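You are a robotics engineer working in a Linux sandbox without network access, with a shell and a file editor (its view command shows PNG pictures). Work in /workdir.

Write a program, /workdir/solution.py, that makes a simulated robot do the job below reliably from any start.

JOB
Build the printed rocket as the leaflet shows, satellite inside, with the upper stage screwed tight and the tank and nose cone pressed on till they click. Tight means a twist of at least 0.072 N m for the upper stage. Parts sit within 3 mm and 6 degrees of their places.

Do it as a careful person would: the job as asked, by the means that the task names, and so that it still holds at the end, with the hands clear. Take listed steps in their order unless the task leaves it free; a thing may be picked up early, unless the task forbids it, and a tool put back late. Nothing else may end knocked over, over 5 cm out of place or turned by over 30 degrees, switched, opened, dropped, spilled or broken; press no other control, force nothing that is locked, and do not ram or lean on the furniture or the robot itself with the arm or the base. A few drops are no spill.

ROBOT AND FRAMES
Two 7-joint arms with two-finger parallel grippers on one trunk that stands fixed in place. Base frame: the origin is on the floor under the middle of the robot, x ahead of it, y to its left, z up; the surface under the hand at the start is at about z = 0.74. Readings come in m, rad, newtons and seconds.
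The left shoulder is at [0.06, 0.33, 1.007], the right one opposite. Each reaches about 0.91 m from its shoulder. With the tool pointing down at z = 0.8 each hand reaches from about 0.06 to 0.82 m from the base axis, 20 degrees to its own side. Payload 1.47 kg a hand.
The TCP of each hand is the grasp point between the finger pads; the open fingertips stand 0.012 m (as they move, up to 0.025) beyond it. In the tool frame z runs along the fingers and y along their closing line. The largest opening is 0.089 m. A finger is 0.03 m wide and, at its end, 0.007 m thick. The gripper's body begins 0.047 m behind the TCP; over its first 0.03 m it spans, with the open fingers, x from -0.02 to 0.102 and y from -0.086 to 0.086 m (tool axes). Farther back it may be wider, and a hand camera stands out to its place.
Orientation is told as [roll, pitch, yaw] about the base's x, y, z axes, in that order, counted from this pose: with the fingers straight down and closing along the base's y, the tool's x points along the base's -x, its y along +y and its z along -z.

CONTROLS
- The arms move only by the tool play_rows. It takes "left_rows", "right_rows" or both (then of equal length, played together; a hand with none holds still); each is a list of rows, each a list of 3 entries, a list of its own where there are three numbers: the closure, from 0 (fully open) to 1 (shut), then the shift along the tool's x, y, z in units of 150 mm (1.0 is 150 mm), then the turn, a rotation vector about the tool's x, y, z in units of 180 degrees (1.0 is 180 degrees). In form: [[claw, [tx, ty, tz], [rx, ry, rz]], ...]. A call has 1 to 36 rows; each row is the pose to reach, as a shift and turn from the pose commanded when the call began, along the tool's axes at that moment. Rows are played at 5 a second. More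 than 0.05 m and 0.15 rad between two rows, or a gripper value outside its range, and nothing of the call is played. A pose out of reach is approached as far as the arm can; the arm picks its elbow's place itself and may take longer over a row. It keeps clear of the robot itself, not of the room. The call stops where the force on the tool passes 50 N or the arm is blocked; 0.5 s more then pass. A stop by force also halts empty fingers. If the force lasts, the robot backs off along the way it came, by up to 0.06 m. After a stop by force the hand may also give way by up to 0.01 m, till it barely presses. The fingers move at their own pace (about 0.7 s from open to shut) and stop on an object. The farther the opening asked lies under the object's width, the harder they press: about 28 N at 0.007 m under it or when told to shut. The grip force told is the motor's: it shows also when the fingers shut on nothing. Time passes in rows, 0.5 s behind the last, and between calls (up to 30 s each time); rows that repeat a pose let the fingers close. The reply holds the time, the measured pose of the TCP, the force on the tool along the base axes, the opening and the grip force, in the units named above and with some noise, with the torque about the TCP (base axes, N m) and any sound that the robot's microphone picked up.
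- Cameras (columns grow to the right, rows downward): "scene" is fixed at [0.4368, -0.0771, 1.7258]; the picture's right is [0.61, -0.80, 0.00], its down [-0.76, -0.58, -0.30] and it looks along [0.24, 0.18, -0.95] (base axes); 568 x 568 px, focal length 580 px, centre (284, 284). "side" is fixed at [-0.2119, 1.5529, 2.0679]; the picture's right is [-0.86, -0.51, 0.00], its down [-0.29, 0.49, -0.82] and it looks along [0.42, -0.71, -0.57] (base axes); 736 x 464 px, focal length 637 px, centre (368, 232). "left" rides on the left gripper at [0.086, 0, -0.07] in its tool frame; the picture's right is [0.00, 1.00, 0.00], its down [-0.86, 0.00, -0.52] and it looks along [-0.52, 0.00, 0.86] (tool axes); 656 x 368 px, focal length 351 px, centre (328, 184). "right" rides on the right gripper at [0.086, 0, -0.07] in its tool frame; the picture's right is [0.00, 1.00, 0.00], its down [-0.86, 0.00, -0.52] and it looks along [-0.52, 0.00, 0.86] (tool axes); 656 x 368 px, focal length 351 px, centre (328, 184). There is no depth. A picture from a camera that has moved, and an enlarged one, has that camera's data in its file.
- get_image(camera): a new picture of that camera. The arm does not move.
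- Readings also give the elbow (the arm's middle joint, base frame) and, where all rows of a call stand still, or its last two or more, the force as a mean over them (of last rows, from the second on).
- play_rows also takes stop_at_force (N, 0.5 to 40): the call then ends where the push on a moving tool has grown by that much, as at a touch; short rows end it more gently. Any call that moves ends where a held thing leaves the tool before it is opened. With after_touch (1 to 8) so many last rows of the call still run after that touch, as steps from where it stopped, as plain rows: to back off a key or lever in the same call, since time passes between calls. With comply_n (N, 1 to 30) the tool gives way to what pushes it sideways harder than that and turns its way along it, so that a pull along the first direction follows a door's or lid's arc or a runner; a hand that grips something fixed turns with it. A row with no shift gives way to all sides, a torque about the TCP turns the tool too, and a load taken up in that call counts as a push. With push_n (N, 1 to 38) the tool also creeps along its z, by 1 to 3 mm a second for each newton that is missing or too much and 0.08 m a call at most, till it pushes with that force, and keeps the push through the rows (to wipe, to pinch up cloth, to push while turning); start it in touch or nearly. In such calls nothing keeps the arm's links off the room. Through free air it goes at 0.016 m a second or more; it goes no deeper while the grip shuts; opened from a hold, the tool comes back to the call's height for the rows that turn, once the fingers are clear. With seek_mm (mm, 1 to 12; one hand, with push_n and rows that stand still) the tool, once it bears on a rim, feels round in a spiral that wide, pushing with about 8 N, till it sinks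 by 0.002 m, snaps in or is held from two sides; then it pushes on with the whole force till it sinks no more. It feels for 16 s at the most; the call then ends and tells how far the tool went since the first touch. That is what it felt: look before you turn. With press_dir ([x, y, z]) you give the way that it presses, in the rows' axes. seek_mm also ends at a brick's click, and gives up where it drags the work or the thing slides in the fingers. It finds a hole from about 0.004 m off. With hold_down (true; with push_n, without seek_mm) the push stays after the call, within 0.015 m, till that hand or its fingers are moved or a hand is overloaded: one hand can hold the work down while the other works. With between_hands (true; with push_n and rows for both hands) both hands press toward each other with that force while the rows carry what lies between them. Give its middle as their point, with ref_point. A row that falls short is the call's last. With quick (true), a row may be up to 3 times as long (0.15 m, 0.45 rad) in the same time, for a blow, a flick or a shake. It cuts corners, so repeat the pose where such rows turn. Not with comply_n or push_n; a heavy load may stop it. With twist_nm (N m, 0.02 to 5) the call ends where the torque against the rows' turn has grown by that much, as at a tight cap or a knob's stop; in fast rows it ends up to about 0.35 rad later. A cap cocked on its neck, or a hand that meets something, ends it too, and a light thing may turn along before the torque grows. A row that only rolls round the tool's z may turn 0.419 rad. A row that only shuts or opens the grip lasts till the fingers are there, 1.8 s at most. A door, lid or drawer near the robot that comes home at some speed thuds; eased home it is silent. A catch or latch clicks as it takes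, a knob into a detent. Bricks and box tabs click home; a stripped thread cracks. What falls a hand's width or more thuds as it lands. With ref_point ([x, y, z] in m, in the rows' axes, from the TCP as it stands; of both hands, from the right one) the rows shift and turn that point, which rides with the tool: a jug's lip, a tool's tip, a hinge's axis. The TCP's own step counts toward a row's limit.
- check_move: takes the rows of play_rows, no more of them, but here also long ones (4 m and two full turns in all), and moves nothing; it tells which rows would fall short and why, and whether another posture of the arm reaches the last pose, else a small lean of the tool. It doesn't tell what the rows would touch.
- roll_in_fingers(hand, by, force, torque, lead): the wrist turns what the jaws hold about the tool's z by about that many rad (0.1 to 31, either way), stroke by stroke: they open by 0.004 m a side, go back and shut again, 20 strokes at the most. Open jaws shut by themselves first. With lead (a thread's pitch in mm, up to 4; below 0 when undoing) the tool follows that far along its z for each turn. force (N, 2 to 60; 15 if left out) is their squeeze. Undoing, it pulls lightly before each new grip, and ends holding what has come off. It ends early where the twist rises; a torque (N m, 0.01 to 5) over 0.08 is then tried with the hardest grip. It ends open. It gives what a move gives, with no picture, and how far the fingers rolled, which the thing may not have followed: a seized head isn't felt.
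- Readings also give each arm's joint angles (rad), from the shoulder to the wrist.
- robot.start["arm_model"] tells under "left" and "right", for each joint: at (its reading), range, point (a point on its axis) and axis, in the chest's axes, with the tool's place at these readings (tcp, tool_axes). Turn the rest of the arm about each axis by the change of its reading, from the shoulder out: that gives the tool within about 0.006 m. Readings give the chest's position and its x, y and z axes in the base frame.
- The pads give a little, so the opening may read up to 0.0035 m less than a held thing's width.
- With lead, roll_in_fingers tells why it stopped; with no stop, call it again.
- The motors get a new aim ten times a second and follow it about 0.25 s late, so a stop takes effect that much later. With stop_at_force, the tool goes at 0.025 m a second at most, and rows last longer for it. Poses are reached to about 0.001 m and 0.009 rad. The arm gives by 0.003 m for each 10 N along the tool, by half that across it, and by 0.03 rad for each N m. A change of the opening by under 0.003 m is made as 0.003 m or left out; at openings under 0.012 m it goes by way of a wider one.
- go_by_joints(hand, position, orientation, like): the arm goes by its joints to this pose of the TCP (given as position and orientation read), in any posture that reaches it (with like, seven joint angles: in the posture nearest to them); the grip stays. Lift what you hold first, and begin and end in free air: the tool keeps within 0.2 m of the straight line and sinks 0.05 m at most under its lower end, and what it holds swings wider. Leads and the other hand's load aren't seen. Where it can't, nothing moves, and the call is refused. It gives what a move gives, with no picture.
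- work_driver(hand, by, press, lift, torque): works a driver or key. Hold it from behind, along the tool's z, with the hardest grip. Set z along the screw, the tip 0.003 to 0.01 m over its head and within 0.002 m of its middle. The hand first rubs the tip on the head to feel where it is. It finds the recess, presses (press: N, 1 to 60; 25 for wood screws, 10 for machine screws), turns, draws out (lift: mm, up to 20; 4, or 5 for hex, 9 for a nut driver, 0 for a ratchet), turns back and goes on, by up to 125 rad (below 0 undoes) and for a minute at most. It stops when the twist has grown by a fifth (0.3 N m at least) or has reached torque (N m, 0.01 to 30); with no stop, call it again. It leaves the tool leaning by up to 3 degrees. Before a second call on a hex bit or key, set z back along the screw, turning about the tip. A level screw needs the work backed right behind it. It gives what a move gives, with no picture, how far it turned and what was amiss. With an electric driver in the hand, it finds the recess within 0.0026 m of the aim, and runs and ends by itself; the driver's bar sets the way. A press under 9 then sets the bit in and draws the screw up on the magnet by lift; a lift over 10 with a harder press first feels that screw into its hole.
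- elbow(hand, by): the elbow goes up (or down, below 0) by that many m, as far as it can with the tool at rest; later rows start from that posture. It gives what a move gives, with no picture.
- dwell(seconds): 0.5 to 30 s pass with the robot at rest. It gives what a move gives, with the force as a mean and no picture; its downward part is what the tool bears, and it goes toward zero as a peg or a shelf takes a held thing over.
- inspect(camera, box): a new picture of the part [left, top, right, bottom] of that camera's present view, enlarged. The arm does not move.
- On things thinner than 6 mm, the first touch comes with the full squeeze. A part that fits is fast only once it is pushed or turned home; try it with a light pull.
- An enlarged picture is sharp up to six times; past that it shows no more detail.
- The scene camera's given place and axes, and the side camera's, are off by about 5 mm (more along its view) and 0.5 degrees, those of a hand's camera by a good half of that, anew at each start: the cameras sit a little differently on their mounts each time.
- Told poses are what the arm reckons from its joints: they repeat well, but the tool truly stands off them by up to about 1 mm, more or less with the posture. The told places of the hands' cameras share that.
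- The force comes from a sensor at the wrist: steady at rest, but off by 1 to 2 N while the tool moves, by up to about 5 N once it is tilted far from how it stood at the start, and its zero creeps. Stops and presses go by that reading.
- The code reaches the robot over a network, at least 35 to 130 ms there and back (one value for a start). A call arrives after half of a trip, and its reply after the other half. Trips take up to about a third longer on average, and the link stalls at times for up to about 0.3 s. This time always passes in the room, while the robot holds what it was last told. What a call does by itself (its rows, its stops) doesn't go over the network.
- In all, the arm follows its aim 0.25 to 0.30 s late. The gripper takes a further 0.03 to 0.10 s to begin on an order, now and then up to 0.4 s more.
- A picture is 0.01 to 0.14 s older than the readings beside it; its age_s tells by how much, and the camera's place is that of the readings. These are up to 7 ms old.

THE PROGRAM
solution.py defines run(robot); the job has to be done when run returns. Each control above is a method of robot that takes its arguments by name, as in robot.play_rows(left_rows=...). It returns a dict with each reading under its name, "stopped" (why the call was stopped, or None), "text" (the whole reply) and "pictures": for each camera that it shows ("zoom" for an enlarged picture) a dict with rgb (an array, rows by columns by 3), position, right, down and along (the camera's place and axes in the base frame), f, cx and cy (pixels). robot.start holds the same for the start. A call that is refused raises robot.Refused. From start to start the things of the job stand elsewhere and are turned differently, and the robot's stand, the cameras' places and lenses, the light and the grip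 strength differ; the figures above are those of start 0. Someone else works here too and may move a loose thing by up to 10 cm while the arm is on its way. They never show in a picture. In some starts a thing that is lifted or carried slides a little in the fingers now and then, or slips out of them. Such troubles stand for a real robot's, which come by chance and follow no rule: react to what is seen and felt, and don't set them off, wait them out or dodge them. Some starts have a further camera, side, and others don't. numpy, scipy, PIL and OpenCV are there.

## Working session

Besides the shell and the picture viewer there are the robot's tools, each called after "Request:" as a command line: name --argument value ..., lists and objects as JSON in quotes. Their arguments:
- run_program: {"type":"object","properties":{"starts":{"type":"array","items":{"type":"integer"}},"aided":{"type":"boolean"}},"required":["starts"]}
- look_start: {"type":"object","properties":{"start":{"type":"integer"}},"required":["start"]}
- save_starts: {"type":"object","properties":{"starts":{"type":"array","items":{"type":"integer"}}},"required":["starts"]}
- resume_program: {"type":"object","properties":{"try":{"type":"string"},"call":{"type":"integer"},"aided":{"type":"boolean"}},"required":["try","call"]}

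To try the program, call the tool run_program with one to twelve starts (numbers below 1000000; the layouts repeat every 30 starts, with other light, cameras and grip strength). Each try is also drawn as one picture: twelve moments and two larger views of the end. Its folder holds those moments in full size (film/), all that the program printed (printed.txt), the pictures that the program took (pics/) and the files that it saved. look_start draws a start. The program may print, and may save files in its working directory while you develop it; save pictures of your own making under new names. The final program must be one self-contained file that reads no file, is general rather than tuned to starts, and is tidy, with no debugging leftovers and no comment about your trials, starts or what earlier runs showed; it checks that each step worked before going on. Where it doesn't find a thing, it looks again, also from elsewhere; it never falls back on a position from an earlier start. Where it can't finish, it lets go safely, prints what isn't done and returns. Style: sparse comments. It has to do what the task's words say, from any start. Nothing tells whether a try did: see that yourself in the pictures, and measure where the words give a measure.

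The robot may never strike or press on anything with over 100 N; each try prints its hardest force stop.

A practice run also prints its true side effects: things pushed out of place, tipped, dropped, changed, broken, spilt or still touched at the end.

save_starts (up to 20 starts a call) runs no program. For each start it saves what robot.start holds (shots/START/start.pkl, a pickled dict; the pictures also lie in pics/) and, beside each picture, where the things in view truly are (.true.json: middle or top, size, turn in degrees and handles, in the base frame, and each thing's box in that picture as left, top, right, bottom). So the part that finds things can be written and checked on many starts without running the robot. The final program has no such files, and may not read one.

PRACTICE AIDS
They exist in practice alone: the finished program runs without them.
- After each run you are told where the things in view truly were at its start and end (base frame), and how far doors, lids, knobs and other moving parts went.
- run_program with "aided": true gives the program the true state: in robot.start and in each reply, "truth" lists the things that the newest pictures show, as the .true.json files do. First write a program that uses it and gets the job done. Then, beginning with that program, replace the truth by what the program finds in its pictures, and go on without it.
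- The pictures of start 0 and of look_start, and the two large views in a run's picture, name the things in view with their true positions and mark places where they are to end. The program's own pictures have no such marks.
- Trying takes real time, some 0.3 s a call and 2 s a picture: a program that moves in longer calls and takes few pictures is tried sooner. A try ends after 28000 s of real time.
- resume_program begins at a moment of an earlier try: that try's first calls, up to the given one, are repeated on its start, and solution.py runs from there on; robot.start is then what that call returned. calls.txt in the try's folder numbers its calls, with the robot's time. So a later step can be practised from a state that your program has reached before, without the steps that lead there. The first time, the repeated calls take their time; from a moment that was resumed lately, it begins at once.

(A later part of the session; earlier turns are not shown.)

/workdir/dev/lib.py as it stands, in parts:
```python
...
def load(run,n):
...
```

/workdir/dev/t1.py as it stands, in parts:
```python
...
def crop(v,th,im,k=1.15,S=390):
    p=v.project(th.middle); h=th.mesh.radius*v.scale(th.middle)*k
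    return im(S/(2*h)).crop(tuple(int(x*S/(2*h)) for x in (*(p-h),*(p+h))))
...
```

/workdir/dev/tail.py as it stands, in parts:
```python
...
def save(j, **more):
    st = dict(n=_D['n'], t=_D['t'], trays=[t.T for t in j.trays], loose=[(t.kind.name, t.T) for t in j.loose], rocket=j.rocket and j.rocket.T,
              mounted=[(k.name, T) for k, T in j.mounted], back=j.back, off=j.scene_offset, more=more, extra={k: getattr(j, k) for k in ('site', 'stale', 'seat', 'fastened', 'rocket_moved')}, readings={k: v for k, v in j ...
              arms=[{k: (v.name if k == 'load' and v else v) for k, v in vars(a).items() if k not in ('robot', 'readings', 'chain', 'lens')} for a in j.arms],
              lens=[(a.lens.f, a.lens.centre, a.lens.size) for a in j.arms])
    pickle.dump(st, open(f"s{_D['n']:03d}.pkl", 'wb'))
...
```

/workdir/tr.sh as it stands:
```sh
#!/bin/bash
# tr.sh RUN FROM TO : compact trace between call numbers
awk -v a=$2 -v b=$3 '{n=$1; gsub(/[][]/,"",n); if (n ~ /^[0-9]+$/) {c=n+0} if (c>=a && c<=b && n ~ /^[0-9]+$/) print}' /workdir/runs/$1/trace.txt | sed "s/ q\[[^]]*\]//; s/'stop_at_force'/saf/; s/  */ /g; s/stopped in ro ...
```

Request:
run_program --starts '[30,31,32,33,34,35,36,37,38,39,40,41]'

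```text
start 30: the program ran to its end; ended at 569 s after 231 calls; force stops 0; side effects: none; picture: runs/035_start30/film.png
truly, at the start (base frame, m): rocket stand middle [0.598, 0.063, 0.783], turned 34.0 degrees; rocket fin middle [0.613, 0.317, 0.766], turned -90.0 degrees; rocket fin middle [0.697, 0.317, 0.766], turned -90.0 degrees; rocket fin middle [0.613, 0.227, 0.766], turned -90.0 degrees; rocket fin middle [0.697, 0.227, 0.766], turned -90.0 degrees; rocket booster middle [0.75, 0.32, 0.785], turned 0.0 degrees; rocket booster middle [0.75, 0.23, 0.785], turned 0.0 degrees; rocket collar middle [0.749, -0.209, 0.75], turned -86.0 degrees; model satellite middle [0.596, -0.171, 0.756], turned -86.0 degrees; fuel tank middle [0.738, -0.114, 0.786], turned -81.0 degrees; upper stage middle [0.64, -0.129, 0.764], turned 147.0 degrees; nose cone middle [0.621, -0.255, 0.763], turned 95.0 degrees; rocket section tray middle [0.679, -0.166, 0.747], turned -86.0 degrees
truly, at the end (base frame, m): rocket stand middle [0.427, -0.002, 0.783], turned 48.0 degrees; rocket fin middle [0.43, -0.041, 0.79], turned -87.0 degrees; rocket fin middle [0.466, 0.0, 0.79], turned 3.0 degrees; rocket fin middle [0.426, 0.036, 0.79], turned 93.0 degrees; rocket fin middle [0.389, -0.005, 0.79], turned -177.0 degrees; rocket booster middle [0.407, -0.025, 0.839], turned -132.0 degrees; rocket booster middle [0.448, 0.019, 0.839], turned 47.0 degrees; rocket collar middle [0.428, -0.002, 0.88], turned -57.0 degrees; model satellite middle [0.428, -0.002, 0.93], turned -49.0 degrees; fuel tank middle [0.427, -0.002, 0.856], turned 47.0 degrees; upper stage middle [0.427, -0.002, 0.906], turned 164.0 degrees; nose cone middle [0.427, -0.002, 0.948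], turned -113.0 degrees
The rocket is built.

start 31: the program ran to its end; ended at 603 s after 240 calls; force stops 0; side effects: none; picture: runs/035_start31/film.png
truly, at the start (base frame, m): rocket stand middle [0.655, -0.097, 0.783], turned -131.0 degrees; rocket fin middle [0.563, 0.167, 0.766], turned -90.0 degrees; rocket fin middle [0.647, 0.167, 0.766], turned -90.0 degrees; rocket fin middle [0.563, 0.077, 0.766], turned -90.0 degrees; rocket fin middle [0.647, 0.077, 0.766], turned -90.0 degrees; rocket booster middle [0.7, 0.17, 0.785], turned 0.0 degrees; rocket booster middle [0.7, 0.08, 0.785], turned 0.0 degrees; rocket collar middle [0.691, -0.363, 0.75], turned -90.0 degrees; model satellite middle [0.541, -0.315, 0.756], turned -90.0 degrees; fuel tank middle [0.672, -0.291, 0.768], turned 19.0 degrees; upper stage middle [0.586, -0.319, 0.764], turned 1.0 degrees; nose cone middle [0.634, -0.389, 0.762], turned 6.0 degrees; fin tray middle [0.625, 0.125, 0.748], turned -90.0 degrees; rocket section tray middle [0.625, -0.315, 0.747], turned -90.0 degrees
truly, at the end (base frame, m): rocket stand middle [0.39, -0.003, 0.783], turned -141.0 degrees; rocket fin middle [0.352, 0.001, 0.79], turned 174.0 degrees; rocket fin middle [0.429, -0.007, 0.79], turned -6.0 degrees; rocket fin middle [0.395, 0.035, 0.79], turned 84.0 degrees; rocket fin middle [0.386, -0.042, 0.79], turned -96.0 degrees; rocket booster middle [0.367, -0.022, 0.839], turned -143.0 degrees; rocket booster middle [0.414, 0.015, 0.839], turned 37.0 degrees; rocket collar middle [0.391, -0.003, 0.88], turned 56.0 degrees; model satellite middle [0.391, -0.003, 0.93], turned -60.0 degrees; fuel tank middle [0.39, -0.003, 0.856], turned -143.0 degrees;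 upper stage middle [0.39, -0.003, 0.906], turned 61.0 degrees; nose cone middle [0.39, -0.003, 0.948], turned -158.0 degrees; rocket section tray middle [0.625, -0.315, 0.747], turned -90.0 degrees
The rocket is built.

start 32: the program ran to its end; ended at 606 s after 230 calls; force stops 0; side effects: none; picture: runs/035_start32/film.png
truly, at the start (base frame, m): rocket stand middle [0.675, 0.047, 0.783], turned 86.0 degrees; rocket fin middle [0.564, 0.307, 0.766], turned -90.0 degrees; rocket fin middle [0.648, 0.307, 0.766], turned -90.0 degrees; rocket fin middle [0.564, 0.217, 0.766], turned -90.0 degrees; rocket fin middle [0.648, 0.217, 0.766], turned -90.0 degrees; rocket booster middle [0.701, 0.311, 0.785], turned 0.0 degrees; rocket booster middle [0.702, 0.221, 0.785], turned 0.0 degrees; rocket collar middle [0.679, -0.214, 0.75], turned -88.0 degrees; model satellite middle [0.527, -0.171, 0.756], turned -88.0 degrees; fuel tank middle [0.672, -0.118, 0.786], turned -83.0 degrees; upper stage middle [0.59, -0.117, 0.764], turned -88.0 degrees; nose cone middle [0.593, -0.185, 0.762], turned 158.0 degrees; fin tray middle [0.626, 0.266, 0.748], turned -90.0 degrees; rocket section tray middle [0.611, -0.168, 0.747], turned -88.0 degrees
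truly, at the end (base frame, m): rocket stand middle [0.39, 0.0, 0.783], turned 42.0 degrees; rocket fin middle [0.393, 0.039, 0.79], turned 87.0 degrees; rocket fin middle [0.352, 0.002, 0.79], turned 177.0 degrees; rocket fin middle [0.389, -0.038, 0.79], turned -93.0 degrees; rocket fin middle [0.429, -0.002, 0.79], turned -3.0 degrees; rocket booster middle [0.413, 0.02, 0.839], turned 42.0 degrees; rocket booster middle [0.368, -0.02, 0.839], turned -139.0 degrees; rocket collar middle [0.391, 0.0, 0.88], turned 44.0 degrees; model satellite middle [0.39, 0.001, 0.93], turned -42.0 degrees; fuel tank middle [0.39, 0.0, 0.856], turned 41.0 degrees; upper stage middle [0.39, 0.0, 0.906], turned -102.0 degrees; nose cone middle [0.39, 0.0, 0.948], turned -157.0 degrees
The rocket is built.

start 33: the program ran to its end; ended at 592 s after 217 calls; force stops 0; side effects: none; picture: runs/035_start33/film.png
truly, at the start (base frame, m): rocket stand middle [0.714, 0.037, 0.783], turned 179.0 degrees; rocket fin middle [0.613, 0.317, 0.766], turned -90.0 degrees; rocket fin middle [0.697, 0.317, 0.766], turned -90.0 degrees; rocket fin middle [0.613, 0.227, 0.766], turned -90.0 degrees; rocket fin middle [0.697, 0.227, 0.766], turned -90.0 degrees; rocket booster middle [0.75, 0.32, 0.785], turned 0.0 degrees; rocket booster middle [0.75, 0.23, 0.785], turned 0.0 degrees; rocket collar middle [0.739, -0.212, 0.75], turned -90.0 degrees; model satellite middle [0.589, -0.163, 0.756], turned -90.0 degrees; fuel tank middle [0.735, -0.116, 0.786], turned -85.0 degrees; upper stage middle [0.641, -0.131, 0.764], turned 6.0 degrees; nose cone middle [0.653, -0.216, 0.773], turned -90.0 degrees; fin tray middle [0.675, 0.275, 0.748], turned -90.0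 degrees; rocket section tray middle [0.673, -0.164, 0.747], turned -90.0 degrees
truly, at the end (base frame, m): rocket stand middle [0.445, -0.001, 0.783], turned -135.0 degrees; rocket fin middle [0.445, -0.04, 0.79], turned -90.0 degrees; rocket fin middle [0.484, -0.001, 0.79], turned 0.0 degrees; rocket fin middle [0.445, 0.038, 0.79], turned 90.0 degrees; rocket fin middle [0.406, -0.001, 0.79], turned -180.0 degrees; rocket booster middle [0.424, -0.022, 0.839], turned -135.0 degrees; rocket booster middle [0.466, 0.02, 0.839], turned 45.0 degrees; rocket collar middle [0.445, -0.002, 0.88], turned -63.0 degrees; model satellite middle [0.445, -0.002, 0.93], turned -57.0 degrees; fuel tank middle [0.445, -0.001, 0.856], turned 45.0 degrees; upper stage middle [0.445, -0.001, 0.906], turned 39.0 degrees; nose cone middle [0.445, -0.001, 0.948], turned -62.0 degrees
The rocket is built.

start 34: the program ran to its end; ended at 627 s after 250 calls; force stops 0; side effects: none; picture: runs/035_start34/film.png
truly, at the start (base frame, m): rocket stand middle [0.631, -0.054, 0.783], turned -171.0 degrees; rocket fin middle [0.563, 0.217, 0.766], turned -90.0 degrees; rocket fin middle [0.647, 0.217, 0.766], turned -90.0 degrees; rocket fin middle [0.563, 0.127, 0.766], turned -90.0 degrees; rocket fin middle [0.647, 0.127, 0.766], turned -90.0 degrees; rocket booster middle [0.7, 0.22, 0.785], turned 0.0 degrees; rocket booster middle [0.7, 0.13, 0.785], turned 0.0 degrees; rocket collar middle [0.695, -0.339, 0.75], turned -8.0 degrees; model satellite middle [0.541, -0.265, 0.756], turned -90.0 degrees; fuel tank middle [0.69, -0.232, 0.768], turned -94.0 degrees; upper stage middle [0.609, -0.242, 0.764], turned -141.0 degrees; nose cone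 middle [0.605, -0.317, 0.773], turned -90.0 degrees; fin tray middle [0.625, 0.175, 0.748], turned -90.0 degrees; rocket section tray middle [0.625, -0.265, 0.747], turned -90.0 degrees
truly, at the end (base frame, m): rocket stand middle [0.39, 0.0, 0.783], turned -139.0 degrees; rocket fin middle [0.352, 0.002, 0.79], turned 176.0 degrees; rocket fin middle [0.429, -0.003, 0.79], turned -4.0 degrees; rocket fin middle [0.394, 0.038, 0.79], turned 86.0 degrees; rocket fin middle [0.387, -0.039, 0.79], turned -94.0 degrees; rocket booster middle [0.368, -0.02, 0.839], turned -140.0 degrees; rocket booster middle [0.414, 0.018, 0.839], turned 40.0 degrees; rocket collar middle [0.391, 0.0, 0.88], turned 89.0 degrees; model satellite middle [0.391, 0.0, 0.93], turned -18.0 degrees; fuel tank middle [0.39, 0.0, 0.856], turned -140.0 degrees; upper stage middle [0.39, 0.0, 0.906], turned -107.0 degrees; nose cone middle [0.39, 0.0, 0.948], turned -10.0 degrees
Setback: the stand is no longer where it was.
The rocket is built.

start 35: the program ran to its end; ended at 627 s after 237 calls; force stops 0; side effects: none; picture: runs/035_start35/film.png
truly, at the start (base frame, m): rocket stand middle [0.63, -0.003, 0.783], turned -7.0 degrees; rocket fin middle [0.613, 0.267, 0.766], turned -90.0 degrees; rocket fin middle [0.697, 0.267, 0.766], turned -90.0 degrees; rocket fin middle [0.613, 0.177, 0.766], turned -90.0 degrees; rocket fin middle [0.697, 0.177, 0.766], turned -90.0 degrees; rocket booster middle [0.75, 0.27, 0.785], turned 0.0 degrees; rocket booster middle [0.75, 0.18, 0.785], turned 0.0 degrees; rocket collar middle [0.73, -0.257, 0.75], turned -85.0 degrees; model satellite middle [0.576, -0.224, 0.756], turned -85.0 degrees; fuel tank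 middle [0.716, -0.162, 0.786], turned -80.0 degrees; upper stage middle [0.64, -0.189, 0.764], turned -173.0 degrees; nose cone middle [0.636, -0.24, 0.762], turned 160.0 degrees; rocket section tray middle [0.659, -0.216, 0.747], turned -85.0 degrees; fin tray middle [0.675, 0.225, 0.748], turned -90.0 degrees
truly, at the end (base frame, m): rocket stand middle [0.419, -0.002, 0.783], turned 46.0 degrees; rocket fin middle [0.42, -0.041, 0.79], turned -89.0 degrees; rocket fin middle [0.458, -0.002, 0.79], turned 1.0 degrees; rocket fin middle [0.418, 0.036, 0.79], turned 91.0 degrees; rocket fin middle [0.381, -0.003, 0.79], turned -179.0 degrees; rocket booster middle [0.398, -0.024, 0.839], turned -135.0 degrees; rocket booster middle [0.441, 0.019, 0.839], turned 45.0 degrees; rocket collar middle [0.419, -0.002, 0.88], turned -49.0 degrees; model satellite middle [0.419, -0.002, 0.93], turned -47.0 degrees; fuel tank middle [0.419, -0.002, 0.856], turned -135.0 degrees; upper stage middle [0.419, -0.002, 0.906], turned -164.0 degrees; nose cone middle [0.419, -0.002, 0.948], turned -161.0 degrees
The rocket is built.

start 36: the program ran to its end; ended at 2235 s after 1026 calls; force stops 0; side effects: none; picture: runs/035_start36/film.png
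truly, at the start (base frame, m): rocket stand middle [0.6, 0.053, 0.783], turned 38.0 degrees; rocket fin middle [0.613, 0.317, 0.766], turned -90.0 degrees; rocket fin middle [0.697, 0.317, 0.766], turned -90.0 degrees; rocket fin middle [0.613, 0.227, 0.766], turned -90.0 degrees; rocket fin middle [0.697, 0.227, 0.766], turned -90.0 degrees; rocket booster middle [0.75, 0.32, 0.785], turned 0.0 degrees; rocket booster middle [0.75, 0.23, 0.785], turned 0.0 degrees; rocket collar middle [0.735, -0.238, 0.75], turned 152.0 degrees; model satellite middle [0.579, -0.17, 0.756], turned -89.0 degrees; fuel tank middle [0.724, -0.119, 0.786], turned -84.0 degrees; upper stage middle [0.653, -0.128, 0.764], turned -134.0 degrees; nose cone middle [0.636, -0.226, 0.762], turned 69.0 degrees; rocket section tray middle [0.663, -0.168, 0.747], turned -89.0 degrees; fin tray middle [0.675, 0.275, 0.748], turned -90.0 degrees
truly, at the end (base frame, m): rocket stand middle [0.431, -0.003, 0.783], turned 49.0 degrees; rocket fin middle [0.393, -0.005, 0.79], turned -176.0 degrees; rocket fin middle [0.434, -0.041, 0.79], turned -88.0 degrees; rocket fin middle [0.429, 0.036, 0.79], turned 94.0 degrees; rocket fin middle [0.47, 0.0, 0.79], turned 4.0 degrees; rocket booster middle [0.451, 0.02, 0.839], turned 49.0 degrees; rocket booster middle [0.412, -0.026, 0.839], turned -131.0 degrees; rocket collar middle [0.442, -0.003, 0.896], turned -180.0 degrees; model satellite middle [0.579, -0.17, 0.756], turned -89.0 degrees; fuel tank middle [0.431, -0.003, 0.856], turned 49.0 degrees; upper stage middle [0.653, -0.128, 0.764], turned -134.0 degrees; nose cone middle [0.636, -0.226, 0.762], turned 69.0 degrees
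Setback: the stand is no longer where it was.
Setback: the fin slipped out of the fingers.
Setback: the booster slipped out of the fingers.
Setback: the collar slipped out of the fingers.
Setback: found no collar.
Setback: found no collar.
Setback: found no collar.
Setback: found no collar.
Setback: found no collar.
Setback: found no collar.
Setback: found no collar.
Setback: found no collar.
Setback: found no collar.
Setback: found no collar.
Setback: found no collar.
Not done: collar, upper stage, satellite, nose cone.

start 37: the program ran to its end; ended at 622 s after 237 calls; force stops 0; side effects: none; picture: runs/035_start37/film.png
truly, at the start (base frame, m): rocket stand middle [0.71, 0.067, 0.783], turned -179.0 degrees; rocket fin middle [0.622, 0.311, 0.766], turned -89.0 degrees; rocket fin middle [0.706, 0.312, 0.766], turned -89.0 degrees; rocket fin middle [0.623, 0.221, 0.766], turned -89.0 degrees; rocket fin middle [0.707, 0.222, 0.766], turned -89.0 degrees; rocket booster middle [0.759, 0.316, 0.785], turned 1.0 degrees; rocket booster middle [0.76, 0.226, 0.785], turned 1.0 degrees; rocket collar middle [0.738, -0.235, 0.75], turned -112.0 degrees; model satellite middle [0.587, -0.169, 0.756], turned -87.0 degrees; fuel tank middle [0.73, -0.112, 0.786], turned -82.0 degrees; upper stage middle [0.651, -0.153, 0.764], turned 143.0 degrees; nose cone middle [0.623, -0.231, 0.762], turned -107.0 degrees
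truly, at the end (base frame, m): rocket stand middle [0.435, 0.001, 0.783], turned -132.0 degrees; rocket fin middle [0.437, -0.037, 0.79], turned -87.0 degrees; rocket fin middle [0.474, 0.003, 0.79], turned 3.0 degrees; rocket fin middle [0.433, 0.04, 0.79], turned 93.0 degrees; rocket fin middle [0.397, -0.001, 0.79], turned -177.0 degrees; rocket booster middle [0.415, -0.021, 0.839], turned -132.0 degrees; rocket booster middle [0.456, 0.023, 0.839], turned 48.0 degrees; rocket collar middle [0.436, 0.001, 0.88], turned -4.0 degrees; model satellite middle [0.435, 0.001, 0.93], turned -66.0 degrees; fuel tank middle [0.435, 0.001, 0.856], turned 48.0 degrees; upper stage middle [0.435, 0.001, 0.906], turned 173.0 degrees; nose cone middle [0.435, 0.001, 0.948], turned -113.0 degrees
Setback: the stand is no longer where it was.
The rocket is built.

start 38: the program ran to its end; ended at 609 s after 228 calls; force stops 0; side effects: none; picture: runs/035_start38/film.png
truly, at the start (base frame, m): rocket stand middle [0.568, -0.051, 0.783], turned -124.0 degrees; rocket fin middle [0.561, 0.217, 0.766], turned -87.0 degrees; rocket fin middle [0.645, 0.22, 0.766], turned -87.0 degrees; rocket fin middle [0.565, 0.127, 0.766], turned -87.0 degrees; rocket fin middle [0.649, 0.13, 0.766], turned -87.0 degrees; rocket booster middle [0.698, 0.226, 0.785], turned 3.0 degrees; rocket booster middle [0.702, 0.137, 0.785], turned 3.0 degrees; rocket collar middle [0.691, -0.313, 0.75], turned -90.0 degrees; model satellite middle [0.541, -0.265, 0.756], turned -90.0 degrees; fuel tank middle [0.687, -0.217, 0.786], turned -85.0 degrees; upper stage middle [0.605, -0.213, 0.764], turned -90.0 degrees; nose cone middle [0.611, -0.288, 0.762], turned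 136.0 degrees; fin tray middle [0.625, 0.178, 0.748], turned -87.0 degrees; rocket section tray middle [0.625, -0.265, 0.747], turned -90.0 degrees
truly, at the end (base frame, m): rocket stand middle [0.39, -0.002, 0.783], turned -139.0 degrees; rocket fin middle [0.351, 0.0, 0.79], turned 176.0 degrees; rocket fin middle [0.428, -0.005, 0.79], turned -4.0 degrees; rocket fin middle [0.392, 0.036, 0.79], turned 86.0 degrees; rocket fin middle [0.386, -0.041, 0.79], turned -94.0 degrees; rocket booster middle [0.367, -0.022, 0.839], turned -140.0 degrees; rocket booster middle [0.413, 0.017, 0.839], turned 40.0 degrees; rocket collar middle [0.39, -0.002, 0.88], turned 50.0 degrees; model satellite middle [0.389, -0.002, 0.93], turned -17.0 degrees; fuel tank middle [0.39, -0.002, 0.856], turned 40.0 degrees; upper stage middle [0.39, -0.002, 0.906], turned -102.0 degrees; nose cone middle [0.39, -0.002, 0.948], turned 107.0 degrees
The rocket is built.

start 39: the program ran to its end; ended at 656 s after 249 calls; force stops 0; side effects: none; picture: runs/035_start39/film.png
truly, at the start (base frame, m): rocket stand middle [0.67, 0.008, 0.783], turned -94.0 degrees; rocket fin middle [0.613, 0.267, 0.766], turned -90.0 degrees; rocket fin middle [0.697, 0.267, 0.766], turned -90.0 degrees; rocket fin middle [0.613, 0.177, 0.766], turned -90.0 degrees; rocket fin middle [0.697, 0.177, 0.766], turned -90.0 degrees; rocket booster middle [0.75, 0.27, 0.785], turned 0.0 degrees; rocket booster middle [0.75, 0.18, 0.785], turned 0.0 degrees; rocket collar middle [0.748, -0.264, 0.75], turned -87.0 degrees; model satellite middle [0.595, -0.223, 0.756], turned -87.0 degrees; fuel tank middle [0.739, -0.168, 0.786], turned -82.0 degrees; upper stage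 middle [0.61, -0.299, 0.764], turned 59.0 degrees; nose cone middle [0.692, -0.27, 0.762], turned -27.0 degrees
truly, at the end (base frame, m): rocket stand middle [0.439, 0.0, 0.783], turned -139.0 degrees; rocket fin middle [0.442, 0.038, 0.79], turned 86.0 degrees; rocket fin middle [0.4, 0.002, 0.79], turned 176.0 degrees; rocket fin middle [0.436, -0.039, 0.79], turned -94.0 degrees; rocket fin middle [0.477, -0.003, 0.79], turned -4.0 degrees; rocket booster middle [0.416, -0.019, 0.839], turned -140.0 degrees; rocket booster middle [0.462, 0.019, 0.839], turned 40.0 degrees; rocket collar middle [0.439, 0.0, 0.88], turned -45.0 degrees; model satellite middle [0.438, 0.0, 0.93], turned -27.0 degrees; fuel tank middle [0.439, 0.0, 0.856], turned 40.0 degrees; upper stage middle [0.439, 0.0, 0.906], turned 59.0 degrees; nose cone middle [0.439, 0.0, 0.948], turned -160.0 degrees
Setback: cannot reach a place for the booster.
Setback: the booster has to be taken anew.
The rocket is built.

start 40: the program ran to its end; ended at 660 s after 238 calls; force stops 0; side effects: none; picture: runs/035_start40/film.png
truly, at the start (base frame, m): rocket stand middle [0.593, 0.05, 0.783], turned -91.0 degrees; rocket fin middle [0.578, 0.311, 0.766], turned -90.0 degrees; rocket fin middle [0.662, 0.312, 0.766], turned -90.0 degrees; rocket fin middle [0.578, 0.221, 0.766], turned -90.0 degrees; rocket fin middle [0.662, 0.222, 0.766], turned -90.0 degrees; rocket booster middle [0.715, 0.315, 0.785], turned 0.0 degrees; rocket booster middle [0.715, 0.225, 0.785], turned 0.0 degrees; rocket collar middle [0.671, -0.21, 0.75], turned -89.0 degrees; model satellite middle [0.52, -0.165, 0.756], turned -89.0 degrees; fuel tank middle [0.665, -0.114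, 0.786], turned -84.0 degrees; upper stage middle [0.582, -0.152, 0.764], turned -2.0 degrees; nose cone middle [0.567, -0.213, 0.762], turned 32.0 degrees; rocket section tray middle [0.604, -0.163, 0.747], turned -89.0 degrees; fin tray middle [0.64, 0.27, 0.748], turned -90.0 degrees
truly, at the end (base frame, m): rocket stand middle [0.386, -0.008, 0.783], turned -143.0 degrees; rocket fin middle [0.391, 0.03, 0.79], turned 82.0 degrees; rocket fin middle [0.348, -0.003, 0.79], turned 172.0 degrees; rocket fin middle [0.381, -0.046, 0.79], turned -98.0 degrees; rocket fin middle [0.425, -0.013, 0.79], turned -8.0 degrees; rocket booster middle [0.41, 0.01, 0.839], turned 38.0 degrees; rocket booster middle [0.363, -0.027, 0.839], turned -142.0 degrees; rocket collar middle [0.386, -0.008, 0.88], turned 41.0 degrees; model satellite middle [0.387, -0.008, 0.93], turned -42.0 degrees; fuel tank middle [0.386, -0.008, 0.856], turned 38.0 degrees; upper stage middle [0.386, -0.008, 0.906], turned 0.0 degrees; nose cone middle [0.386, -0.008, 0.948], turned 127.0 degrees
Setback: the stand is no longer where it was.
The rocket is built.

start 41: the program ran to its end; ended at 751 s after 304 calls; force stops 0; side effects: none; picture: runs/035_start41/film.png
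truly, at the start (base frame, m): rocket stand middle [0.573, 0.005, 0.783], turned 135.0 degrees; rocket fin middle [0.563, 0.266, 0.766], turned -90.0 degrees; rocket fin middle [0.647, 0.266, 0.766], turned -90.0 degrees; rocket fin middle [0.563, 0.176, 0.766], turned -90.0 degrees; rocket fin middle [0.647, 0.176, 0.766], turned -90.0 degrees; rocket booster middle [0.7, 0.27, 0.785], turned 0.0 degrees; rocket booster middle [0.7, 0.18, 0.785], turned 0.0 degrees; rocket collar middle [0.66, -0.233, 0.75], turned -10.0 degrees; model satellite middle [0.541, -0.215, 0.756], turned -90.0 degrees; fuel tank middle [0.667, -0.158, 0.768], turned 12.0 degrees; upper stage middle [0.605, -0.163, 0.764], turned -90.0 degrees; nose cone middle [0.572, -0.261, 0.762], turned -158.0 degrees; rocket section tray middle [0.625, -0.215, 0.747], turned -90.0 degrees; fin tray middle [0.625, 0.225, 0.748], turned -90.0 degrees
truly, at the end (base frame, m): rocket stand middle [0.39, 0.0, 0.783], turned 38.0 degrees; rocket fin middle [0.395, 0.038, 0.79], turned 83.0 degrees; rocket fin middle [0.351, 0.005, 0.79], turned 173.0 degrees; rocket fin middle [0.385, -0.038, 0.79], turned -97.0 degrees; rocket fin middle [0.428, -0.005, 0.79], turned -7.0 degrees; rocket booster middle [0.414, 0.018, 0.839], turned 37.0 degrees; rocket booster middle [0.366, -0.018, 0.839], turned -143.0 degrees; rocket collar middle [0.39, 0.0, 0.88], turned 104.0 degrees; model satellite middle [0.389, 0.0, 0.93], turned -41.0 degrees; fuel tank middle [0.39, 0.0, 0.856], turned -143.0 degrees; upper stage middle [0.39, 0.0, 0.906], turned -102.0 degrees; nose cone middle [0.39, 0.0, 0.948], turned -156.0 degrees
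Setback: the collar slipped out of the fingers.
Setback: the collar slipped out of the fingers.
The rocket is built.
```

```bash
cd /workdir; ls runs/035_start36 runs/035_start36/film | head -30; ls runs/035_start36/pics | grep png | tr '\n' ' ' | cut -c1-1500; echo; sed -n '225,262p' runs/035_start36/calls.txt | tr '\n' '|'
```

```text
runs/035_start36:
calls.txt
film
film.png
pics
printed.txt
solution.py

runs/035_start36/film:
00_0s.png
01_58s.png
02_153s.png
03_245s.png
04_510s.png
05_725s.png
06_930s.png
07_1144s.png
08_1443s.png
09_1747s.png
10_2092s.png
11_2235s.png
000_left.png 000_right.png 000_scene.png 000_side.png 005_scene.png 006_zoom.png 007_zoom.png 011_left.png 014_left.png 028_left.png 031_left.png 033_left.png 037_right.png 040_scene.png 041_zoom.png 042_zoom.png 046_left.png 049_left.png 062_right.png 064_right.png 067_right.png 069_scene.png 070_zoom.png 073_left.png 079_zoom.png 086_zoom.png 089_left.png 095_scene.png 096_zoom.png 097_zoom.png 1000_right.png 1002_right.png 1005_left.png 1007_left.png 1011_right.png 1013_right.png 1015_scene.png 1016_zoom.png 1017_zoom.png 1018_zoom.png 1019_zoom.png 101_left.png 1020_zoom.png 1021_zoom.png 1022_zoom.png 1023_zoom.png 1024_zoom.png 1025_zoom.png 1027_right.png 1029_right.png 1032_left.png 1034_left.png 1036_left.png 1038_left.png 1040_left.png 1042_left.png 1045_right.png 1047_right.png 1050_left.png 1052_left.png 1055_right.png 1057_right.png 1060_left.png 1062_left.png 1064_left.png 1066_left.png 1070_right.png 1072_right.png 1075_left.png 1077_left.png 1081_right.png 1083_right.png 110_zoom.png 116_zoom.png 121_left.png 128_zoom.png 135_zoom.png 138_right.png 143_left.png 145_left.png 147_left.png 149_left.png 153_left.png 158_left.png 162_left.png 164_left.png 166_left.png 168_left.png 171_left.png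 177_left.png 179_left.png 181_left.png 183_left.png 187_left.png 192_zoom.png 194_zoom.png 197_right.png 206_zoom.png 213_zoom.png 216_left.png 221_right.png 227_zoom.png 235_zoom.png 240_left.png 248_scene.png 249_zoom.png 250_zoom.png 253_left.png 259_zoom.png 264_zoom.png 

225 565.5 s play_rows|226 566.5 s play_rows|227 566.5 s inspect|228 572.0 s go_by_joints|229 573.8 s play_rows|230 578.0 s go_by_joints|231 578.1 s get_image|232 581.1 s play_rows|233 582.3 s play_rows|234 583.7 s play_rows|235 583.7 s inspect|236 590.4 s go_by_joints|237 590.4 s inspect|238 593.0 s play_rows|239 595.2 s go_by_joints|240 595.2 s get_image|241 596.3 s play_rows|242 599.1 s play_rows|243 600.3 s play_rows|244 601.3 s play_rows|245 602.5 s play_rows|246 604.9 s go_by_joints|247 606.1 s play_rows|248 608.2 s go_by_joints|249 609.0 s play_rows|250 609.0 s inspect|251 613.1 s play_rows|252 620.6 s play_rows|253 621.6 s play_rows|254 622.8 s play_rows|255 622.8 s inspect|256 625.5 s play_rows|257 627.8 s go_by_joints|258 628.8 s play_rows|259 632.2 s go_by_joints|260 632.3 s get_image|261 635.9 s play_rows|262 638.1 s play_rows|
```

View /workdir/runs/035_start36/film.png

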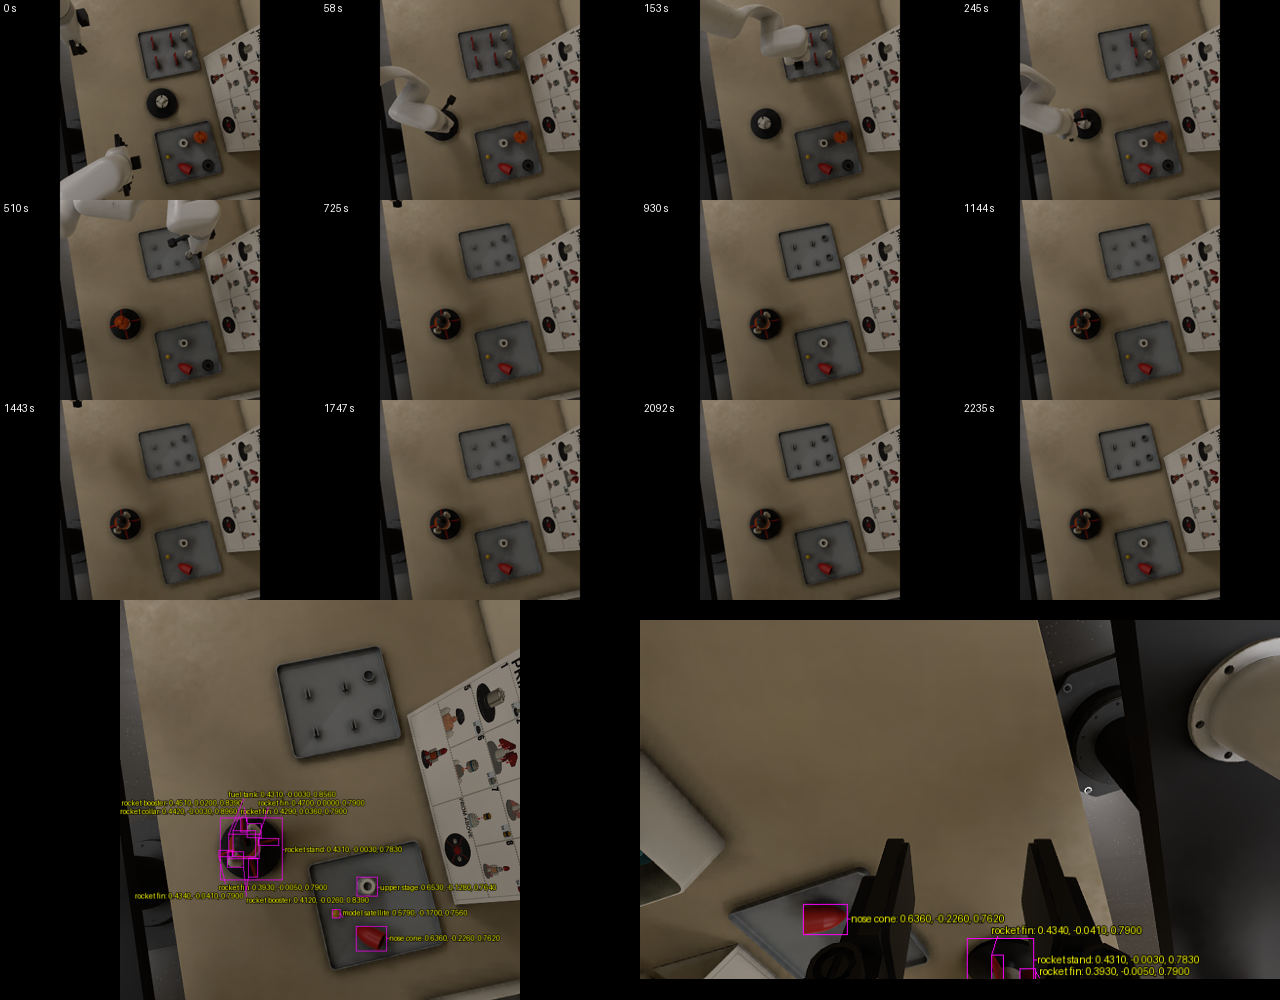

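```bash
cd /workdir && ls runs/035_start36/pics | grep png | sort -n | awk -F_ '$1>=300 && $1<=400' | tr '\n' ' '; echo; sed -n '259,300p' runs/035_start36/calls.txt | tr '\n' '|' | sed 's/ s / /g'; echo; cat runs/035_start36/pics/1002_right.json | head -c 600
```

```text
308_scene.png 309_zoom.png 310_zoom.png 311_zoom.png 312_zoom.png 313_zoom.png 314_zoom.png 315_zoom.png 316_zoom.png 317_zoom.png 318_zoom.png 320_right.png 322_right.png 325_left.png 327_left.png 330_left.png 332_left.png 334_left.png 336_left.png 339_right.png 341_right.png 344_left.png 347_left.png 350_right.png 352_right.png 355_left.png 357_left.png 359_left.png 361_left.png 364_right.png 366_right.png 370_left.png 372_left.png 376_right.png 378_right.png 380_scene.png 381_zoom.png 382_zoom.png 383_zoom.png 384_zoom.png 385_zoom.png 386_zoom.png 387_zoom.png 388_zoom.png 389_zoom.png 390_zoom.png 392_right.png 394_right.png 397_left.png 399_left.png 
259 632.2 go_by_joints|260 632.3 get_image|261 635.9 play_rows|262 638.1 play_rows|263 639.1 play_rows|264 640.5 play_rows|265 643.5 play_rows|266 645.7 go_by_joints|267 648.6 go_by_joints|268 648.7 get_image|269 650.5 inspect|270 652.3 inspect|271 656.6 inspect|272 658.1 inspect|273 658.3 inspect|274 659.0 inspect|275 659.2 inspect|276 660.6 inspect|277 662.2 inspect|278 664.0 inspect|279 666.9 go_by_joints|280 667.0 get_image|281 671.6 go_by_joints|282 671.6 get_image|283 675.4 go_by_joints|284 677.5 go_by_joints|285 677.5 get_image|286 681.3 go_by_joints|287 681.3 get_image|288 685.9 go_by_joints|289 685.9 get_image|290 694.5 go_by_joints|291 694.6 get_image|292 699.1 go_by_joints|293 699.2 get_image|294 702.6 go_by_joints|295 702.7 get_image|296 709.2 go_by_joints|297 711.1 go_by_joints|298 711.1 get_image|299 715.3 go_by_joints|300 715.3 get_image|
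{"position": [0.6315, -0.3179, 1.0295], "right": [-1.0, -0.0032, 0.0012], "down": [-0.0026, 0.964, 0.2657], "along": [-0.002, 0.2657, -0.9641], "f": 351.2, "cx": 328.0, "cy": 184.0, "age_s": 0.028}
```

```bash
cd /workdir && ls runs/035_start36/pics | grep png | sort -n | awk -F_ '$1>=280 && $1<=310' | tr '\n' ' '; python3 - <<'E'
import json,glob,numpy as np
from PIL import Image
out=[]
for n in ['336_left','334_left','311_zoom','339_right']:
    d=json.load(open(f'/workdir/runs/035_start36/pics/{n}.json')); im=Image.open(f'/workdir/runs/035_start36/pics/{n}.png')
    p=np.array([.436,-.003,.88])-d['position']; z=p@d['along']; u,v=d['cx']+d['f']*(p@d['right'])/z,d['cy']+d['f']*(p@d['down'])/z; r=.06*d['f']/z
    out.append(np.array(im.crop((int(u-r),int(v-r),int(u+r),int(v+r))).resize((340,340),Image.BICUBIC).convert('RGB')))
Image.fromarray((255*np.clip(np.hstack(out)/255*1.3,0,1)**.7).astype('uint8')).save('/workdir/v/c.png')
E
```

```text
288_zoom.png 294_zoom.png 299_right.png 308_scene.png 309_zoom.png 310_zoom.png 
```

View /workdir/v/c.png

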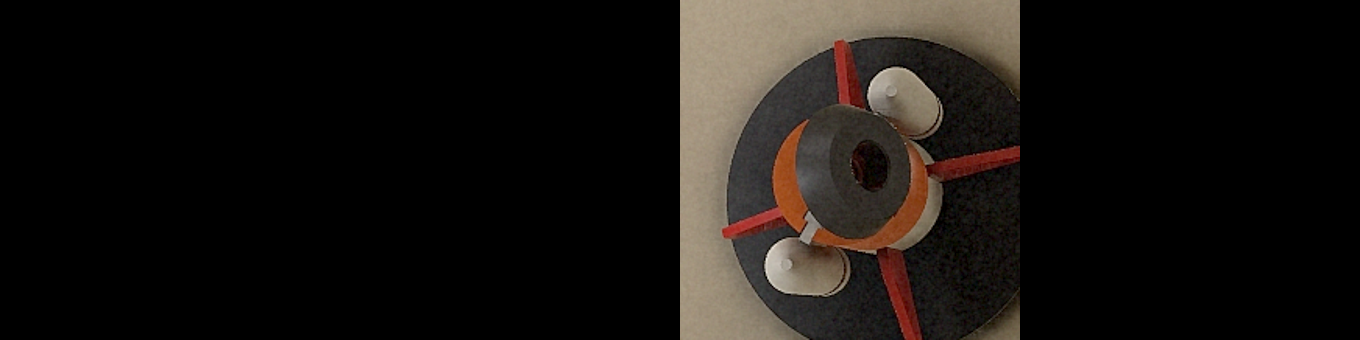

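```bash
cd /workdir && for d in runs/02[4-9]_* runs/03[0-4]_*; do [ -f $d/log.txt ] || continue; grep -a "slipped out" $d/log.txt | while read l; do n=$(echo $l | sed 's/^\[\([0-9]*\) .*/\1/'); k=$(echo $l | sed 's/.*!! the //; s/ slipped.*//'); echo "$(basename $d) $k: $(./tr.sh $(basename $d) $n $n 400 | grep -aE '^ *[0-9]+ ' | sed -E 's/^ *[0-9]+ [0-9.]+ //; s/\]\[.*w/] w/; s/ F\[.*//' | head -1)"; done; done; sed -n '196,235p' runs/035_start41/calls.txt | tr '\n' '|' | sed 's/ s / /g; s/play_rows/p/g; s/go_by_joints/J/g' | cut -c1-10; cat runs/035_start41/calls.txt | sed -n '150,232p' | tr '\n' '|' | sed 's/ s / /g; s/play_rows/p/g; s/go_by_joints/J/g; s/get_image/img/g; s/inspect/ins/g'
```

```text
026_start10 fin: l go_b [403.7 55. 869.9] w the measured 
026_start7 fin: l go_b [440.9 -49.8 902.4] w the measured ['heard: thud']
026_start9 fin: l go_b [450.7 51.7 870. ] w the measured 
027_start13 fin: l play [562.1 213.1 899. ] w the 
027_start19 collar: r go_b [604.6 -67.4 912. ] w the measured ['heard: thud']
028_start13 fin: l go_b [523.2 92.9 831.3] w the measured 
028_start28 fin: l play [612.7 171.3 871. ] w the 
029_start1 fin: l go_b [564.5 161.6 904.8] w the measured 
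029_start25 fin: l play {saf: 8} [650.5 156.9 820.3] w the 
029_start8 fin: l go_b [517.2 86.4 825.9] w the measured 
030_start28 fin: l play {saf: 8} [612.2 260.8 821.3] w0.8
030_start28 fin: r go_b [554.7 19.2 886.4] w the measured ['heard: thud']
031_start13 collar: r go_b [ 644.1 -199.1 921.4] w the measured 
031_start19 stand: l go_b [435.8 11.7 846.2] w the measured 
031_start8 fin: l go_b [551. 0.3 880.3] w0.0
196 451.2 
150 345.1 p|151 345.1 img|152 348.8 p|153 349.8 p|154 351.6 p|155 353.9 J|156 354.0 ins|157 358.4 p|158 366.0 p|159 367.0 p|160 368.0 p|161 368.0 ins|162 376.5 J|163 377.3 p|164 379.7 J|165 379.8 img|166 384.6 p|167 386.8 p|168 388.6 p|169 390.0 p|170 393.3 p|171 394.6 J|172 396.8 J|173 396.8 img|174 398.9 ins|175 401.0 ins|176 406.6 p|177 409.9 J|178 410.0 img|179 414.5 p|180 416.1 p|181 417.5 p|182 417.5 ins|183 423.1 p|184 427.2 J|185 427.2 ins|186 431.1 p|187 433.9 J|188 433.9 img|189 437.3 p|190 438.9 p|191 439.9 p|192 440.9 p|193 445.1 J|194 447.4 p|195 448.7 J|196 451.2 J|197 451.3 img|198 452.4 ins|199 455.1 ins|200 456.2 ins|201 457.6 ins|202 457.9 ins|203 458.3 ins|204 458.5 ins|205 460.2 p|206 463.4 J|207 463.5 img|208 465.2 p|209 467.6 p|210 469.2 p|211 470.6 p|212 470.6 ins|213 474.4 p|214 477.4 J|215 480.1 J|216 480.1 ins|217 483.7 p|218 489.7 J|219 489.7 img|220 491.1 p|221 493.6 p|222 495.2 p|223 496.2 p|224 498.0 p|225 502.3 J|226 505.7 J|227 509.9 J|228 511.1 J|229 511.1 ins|230 518.5 p|231 525.4 p|232 526.4 p|
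```

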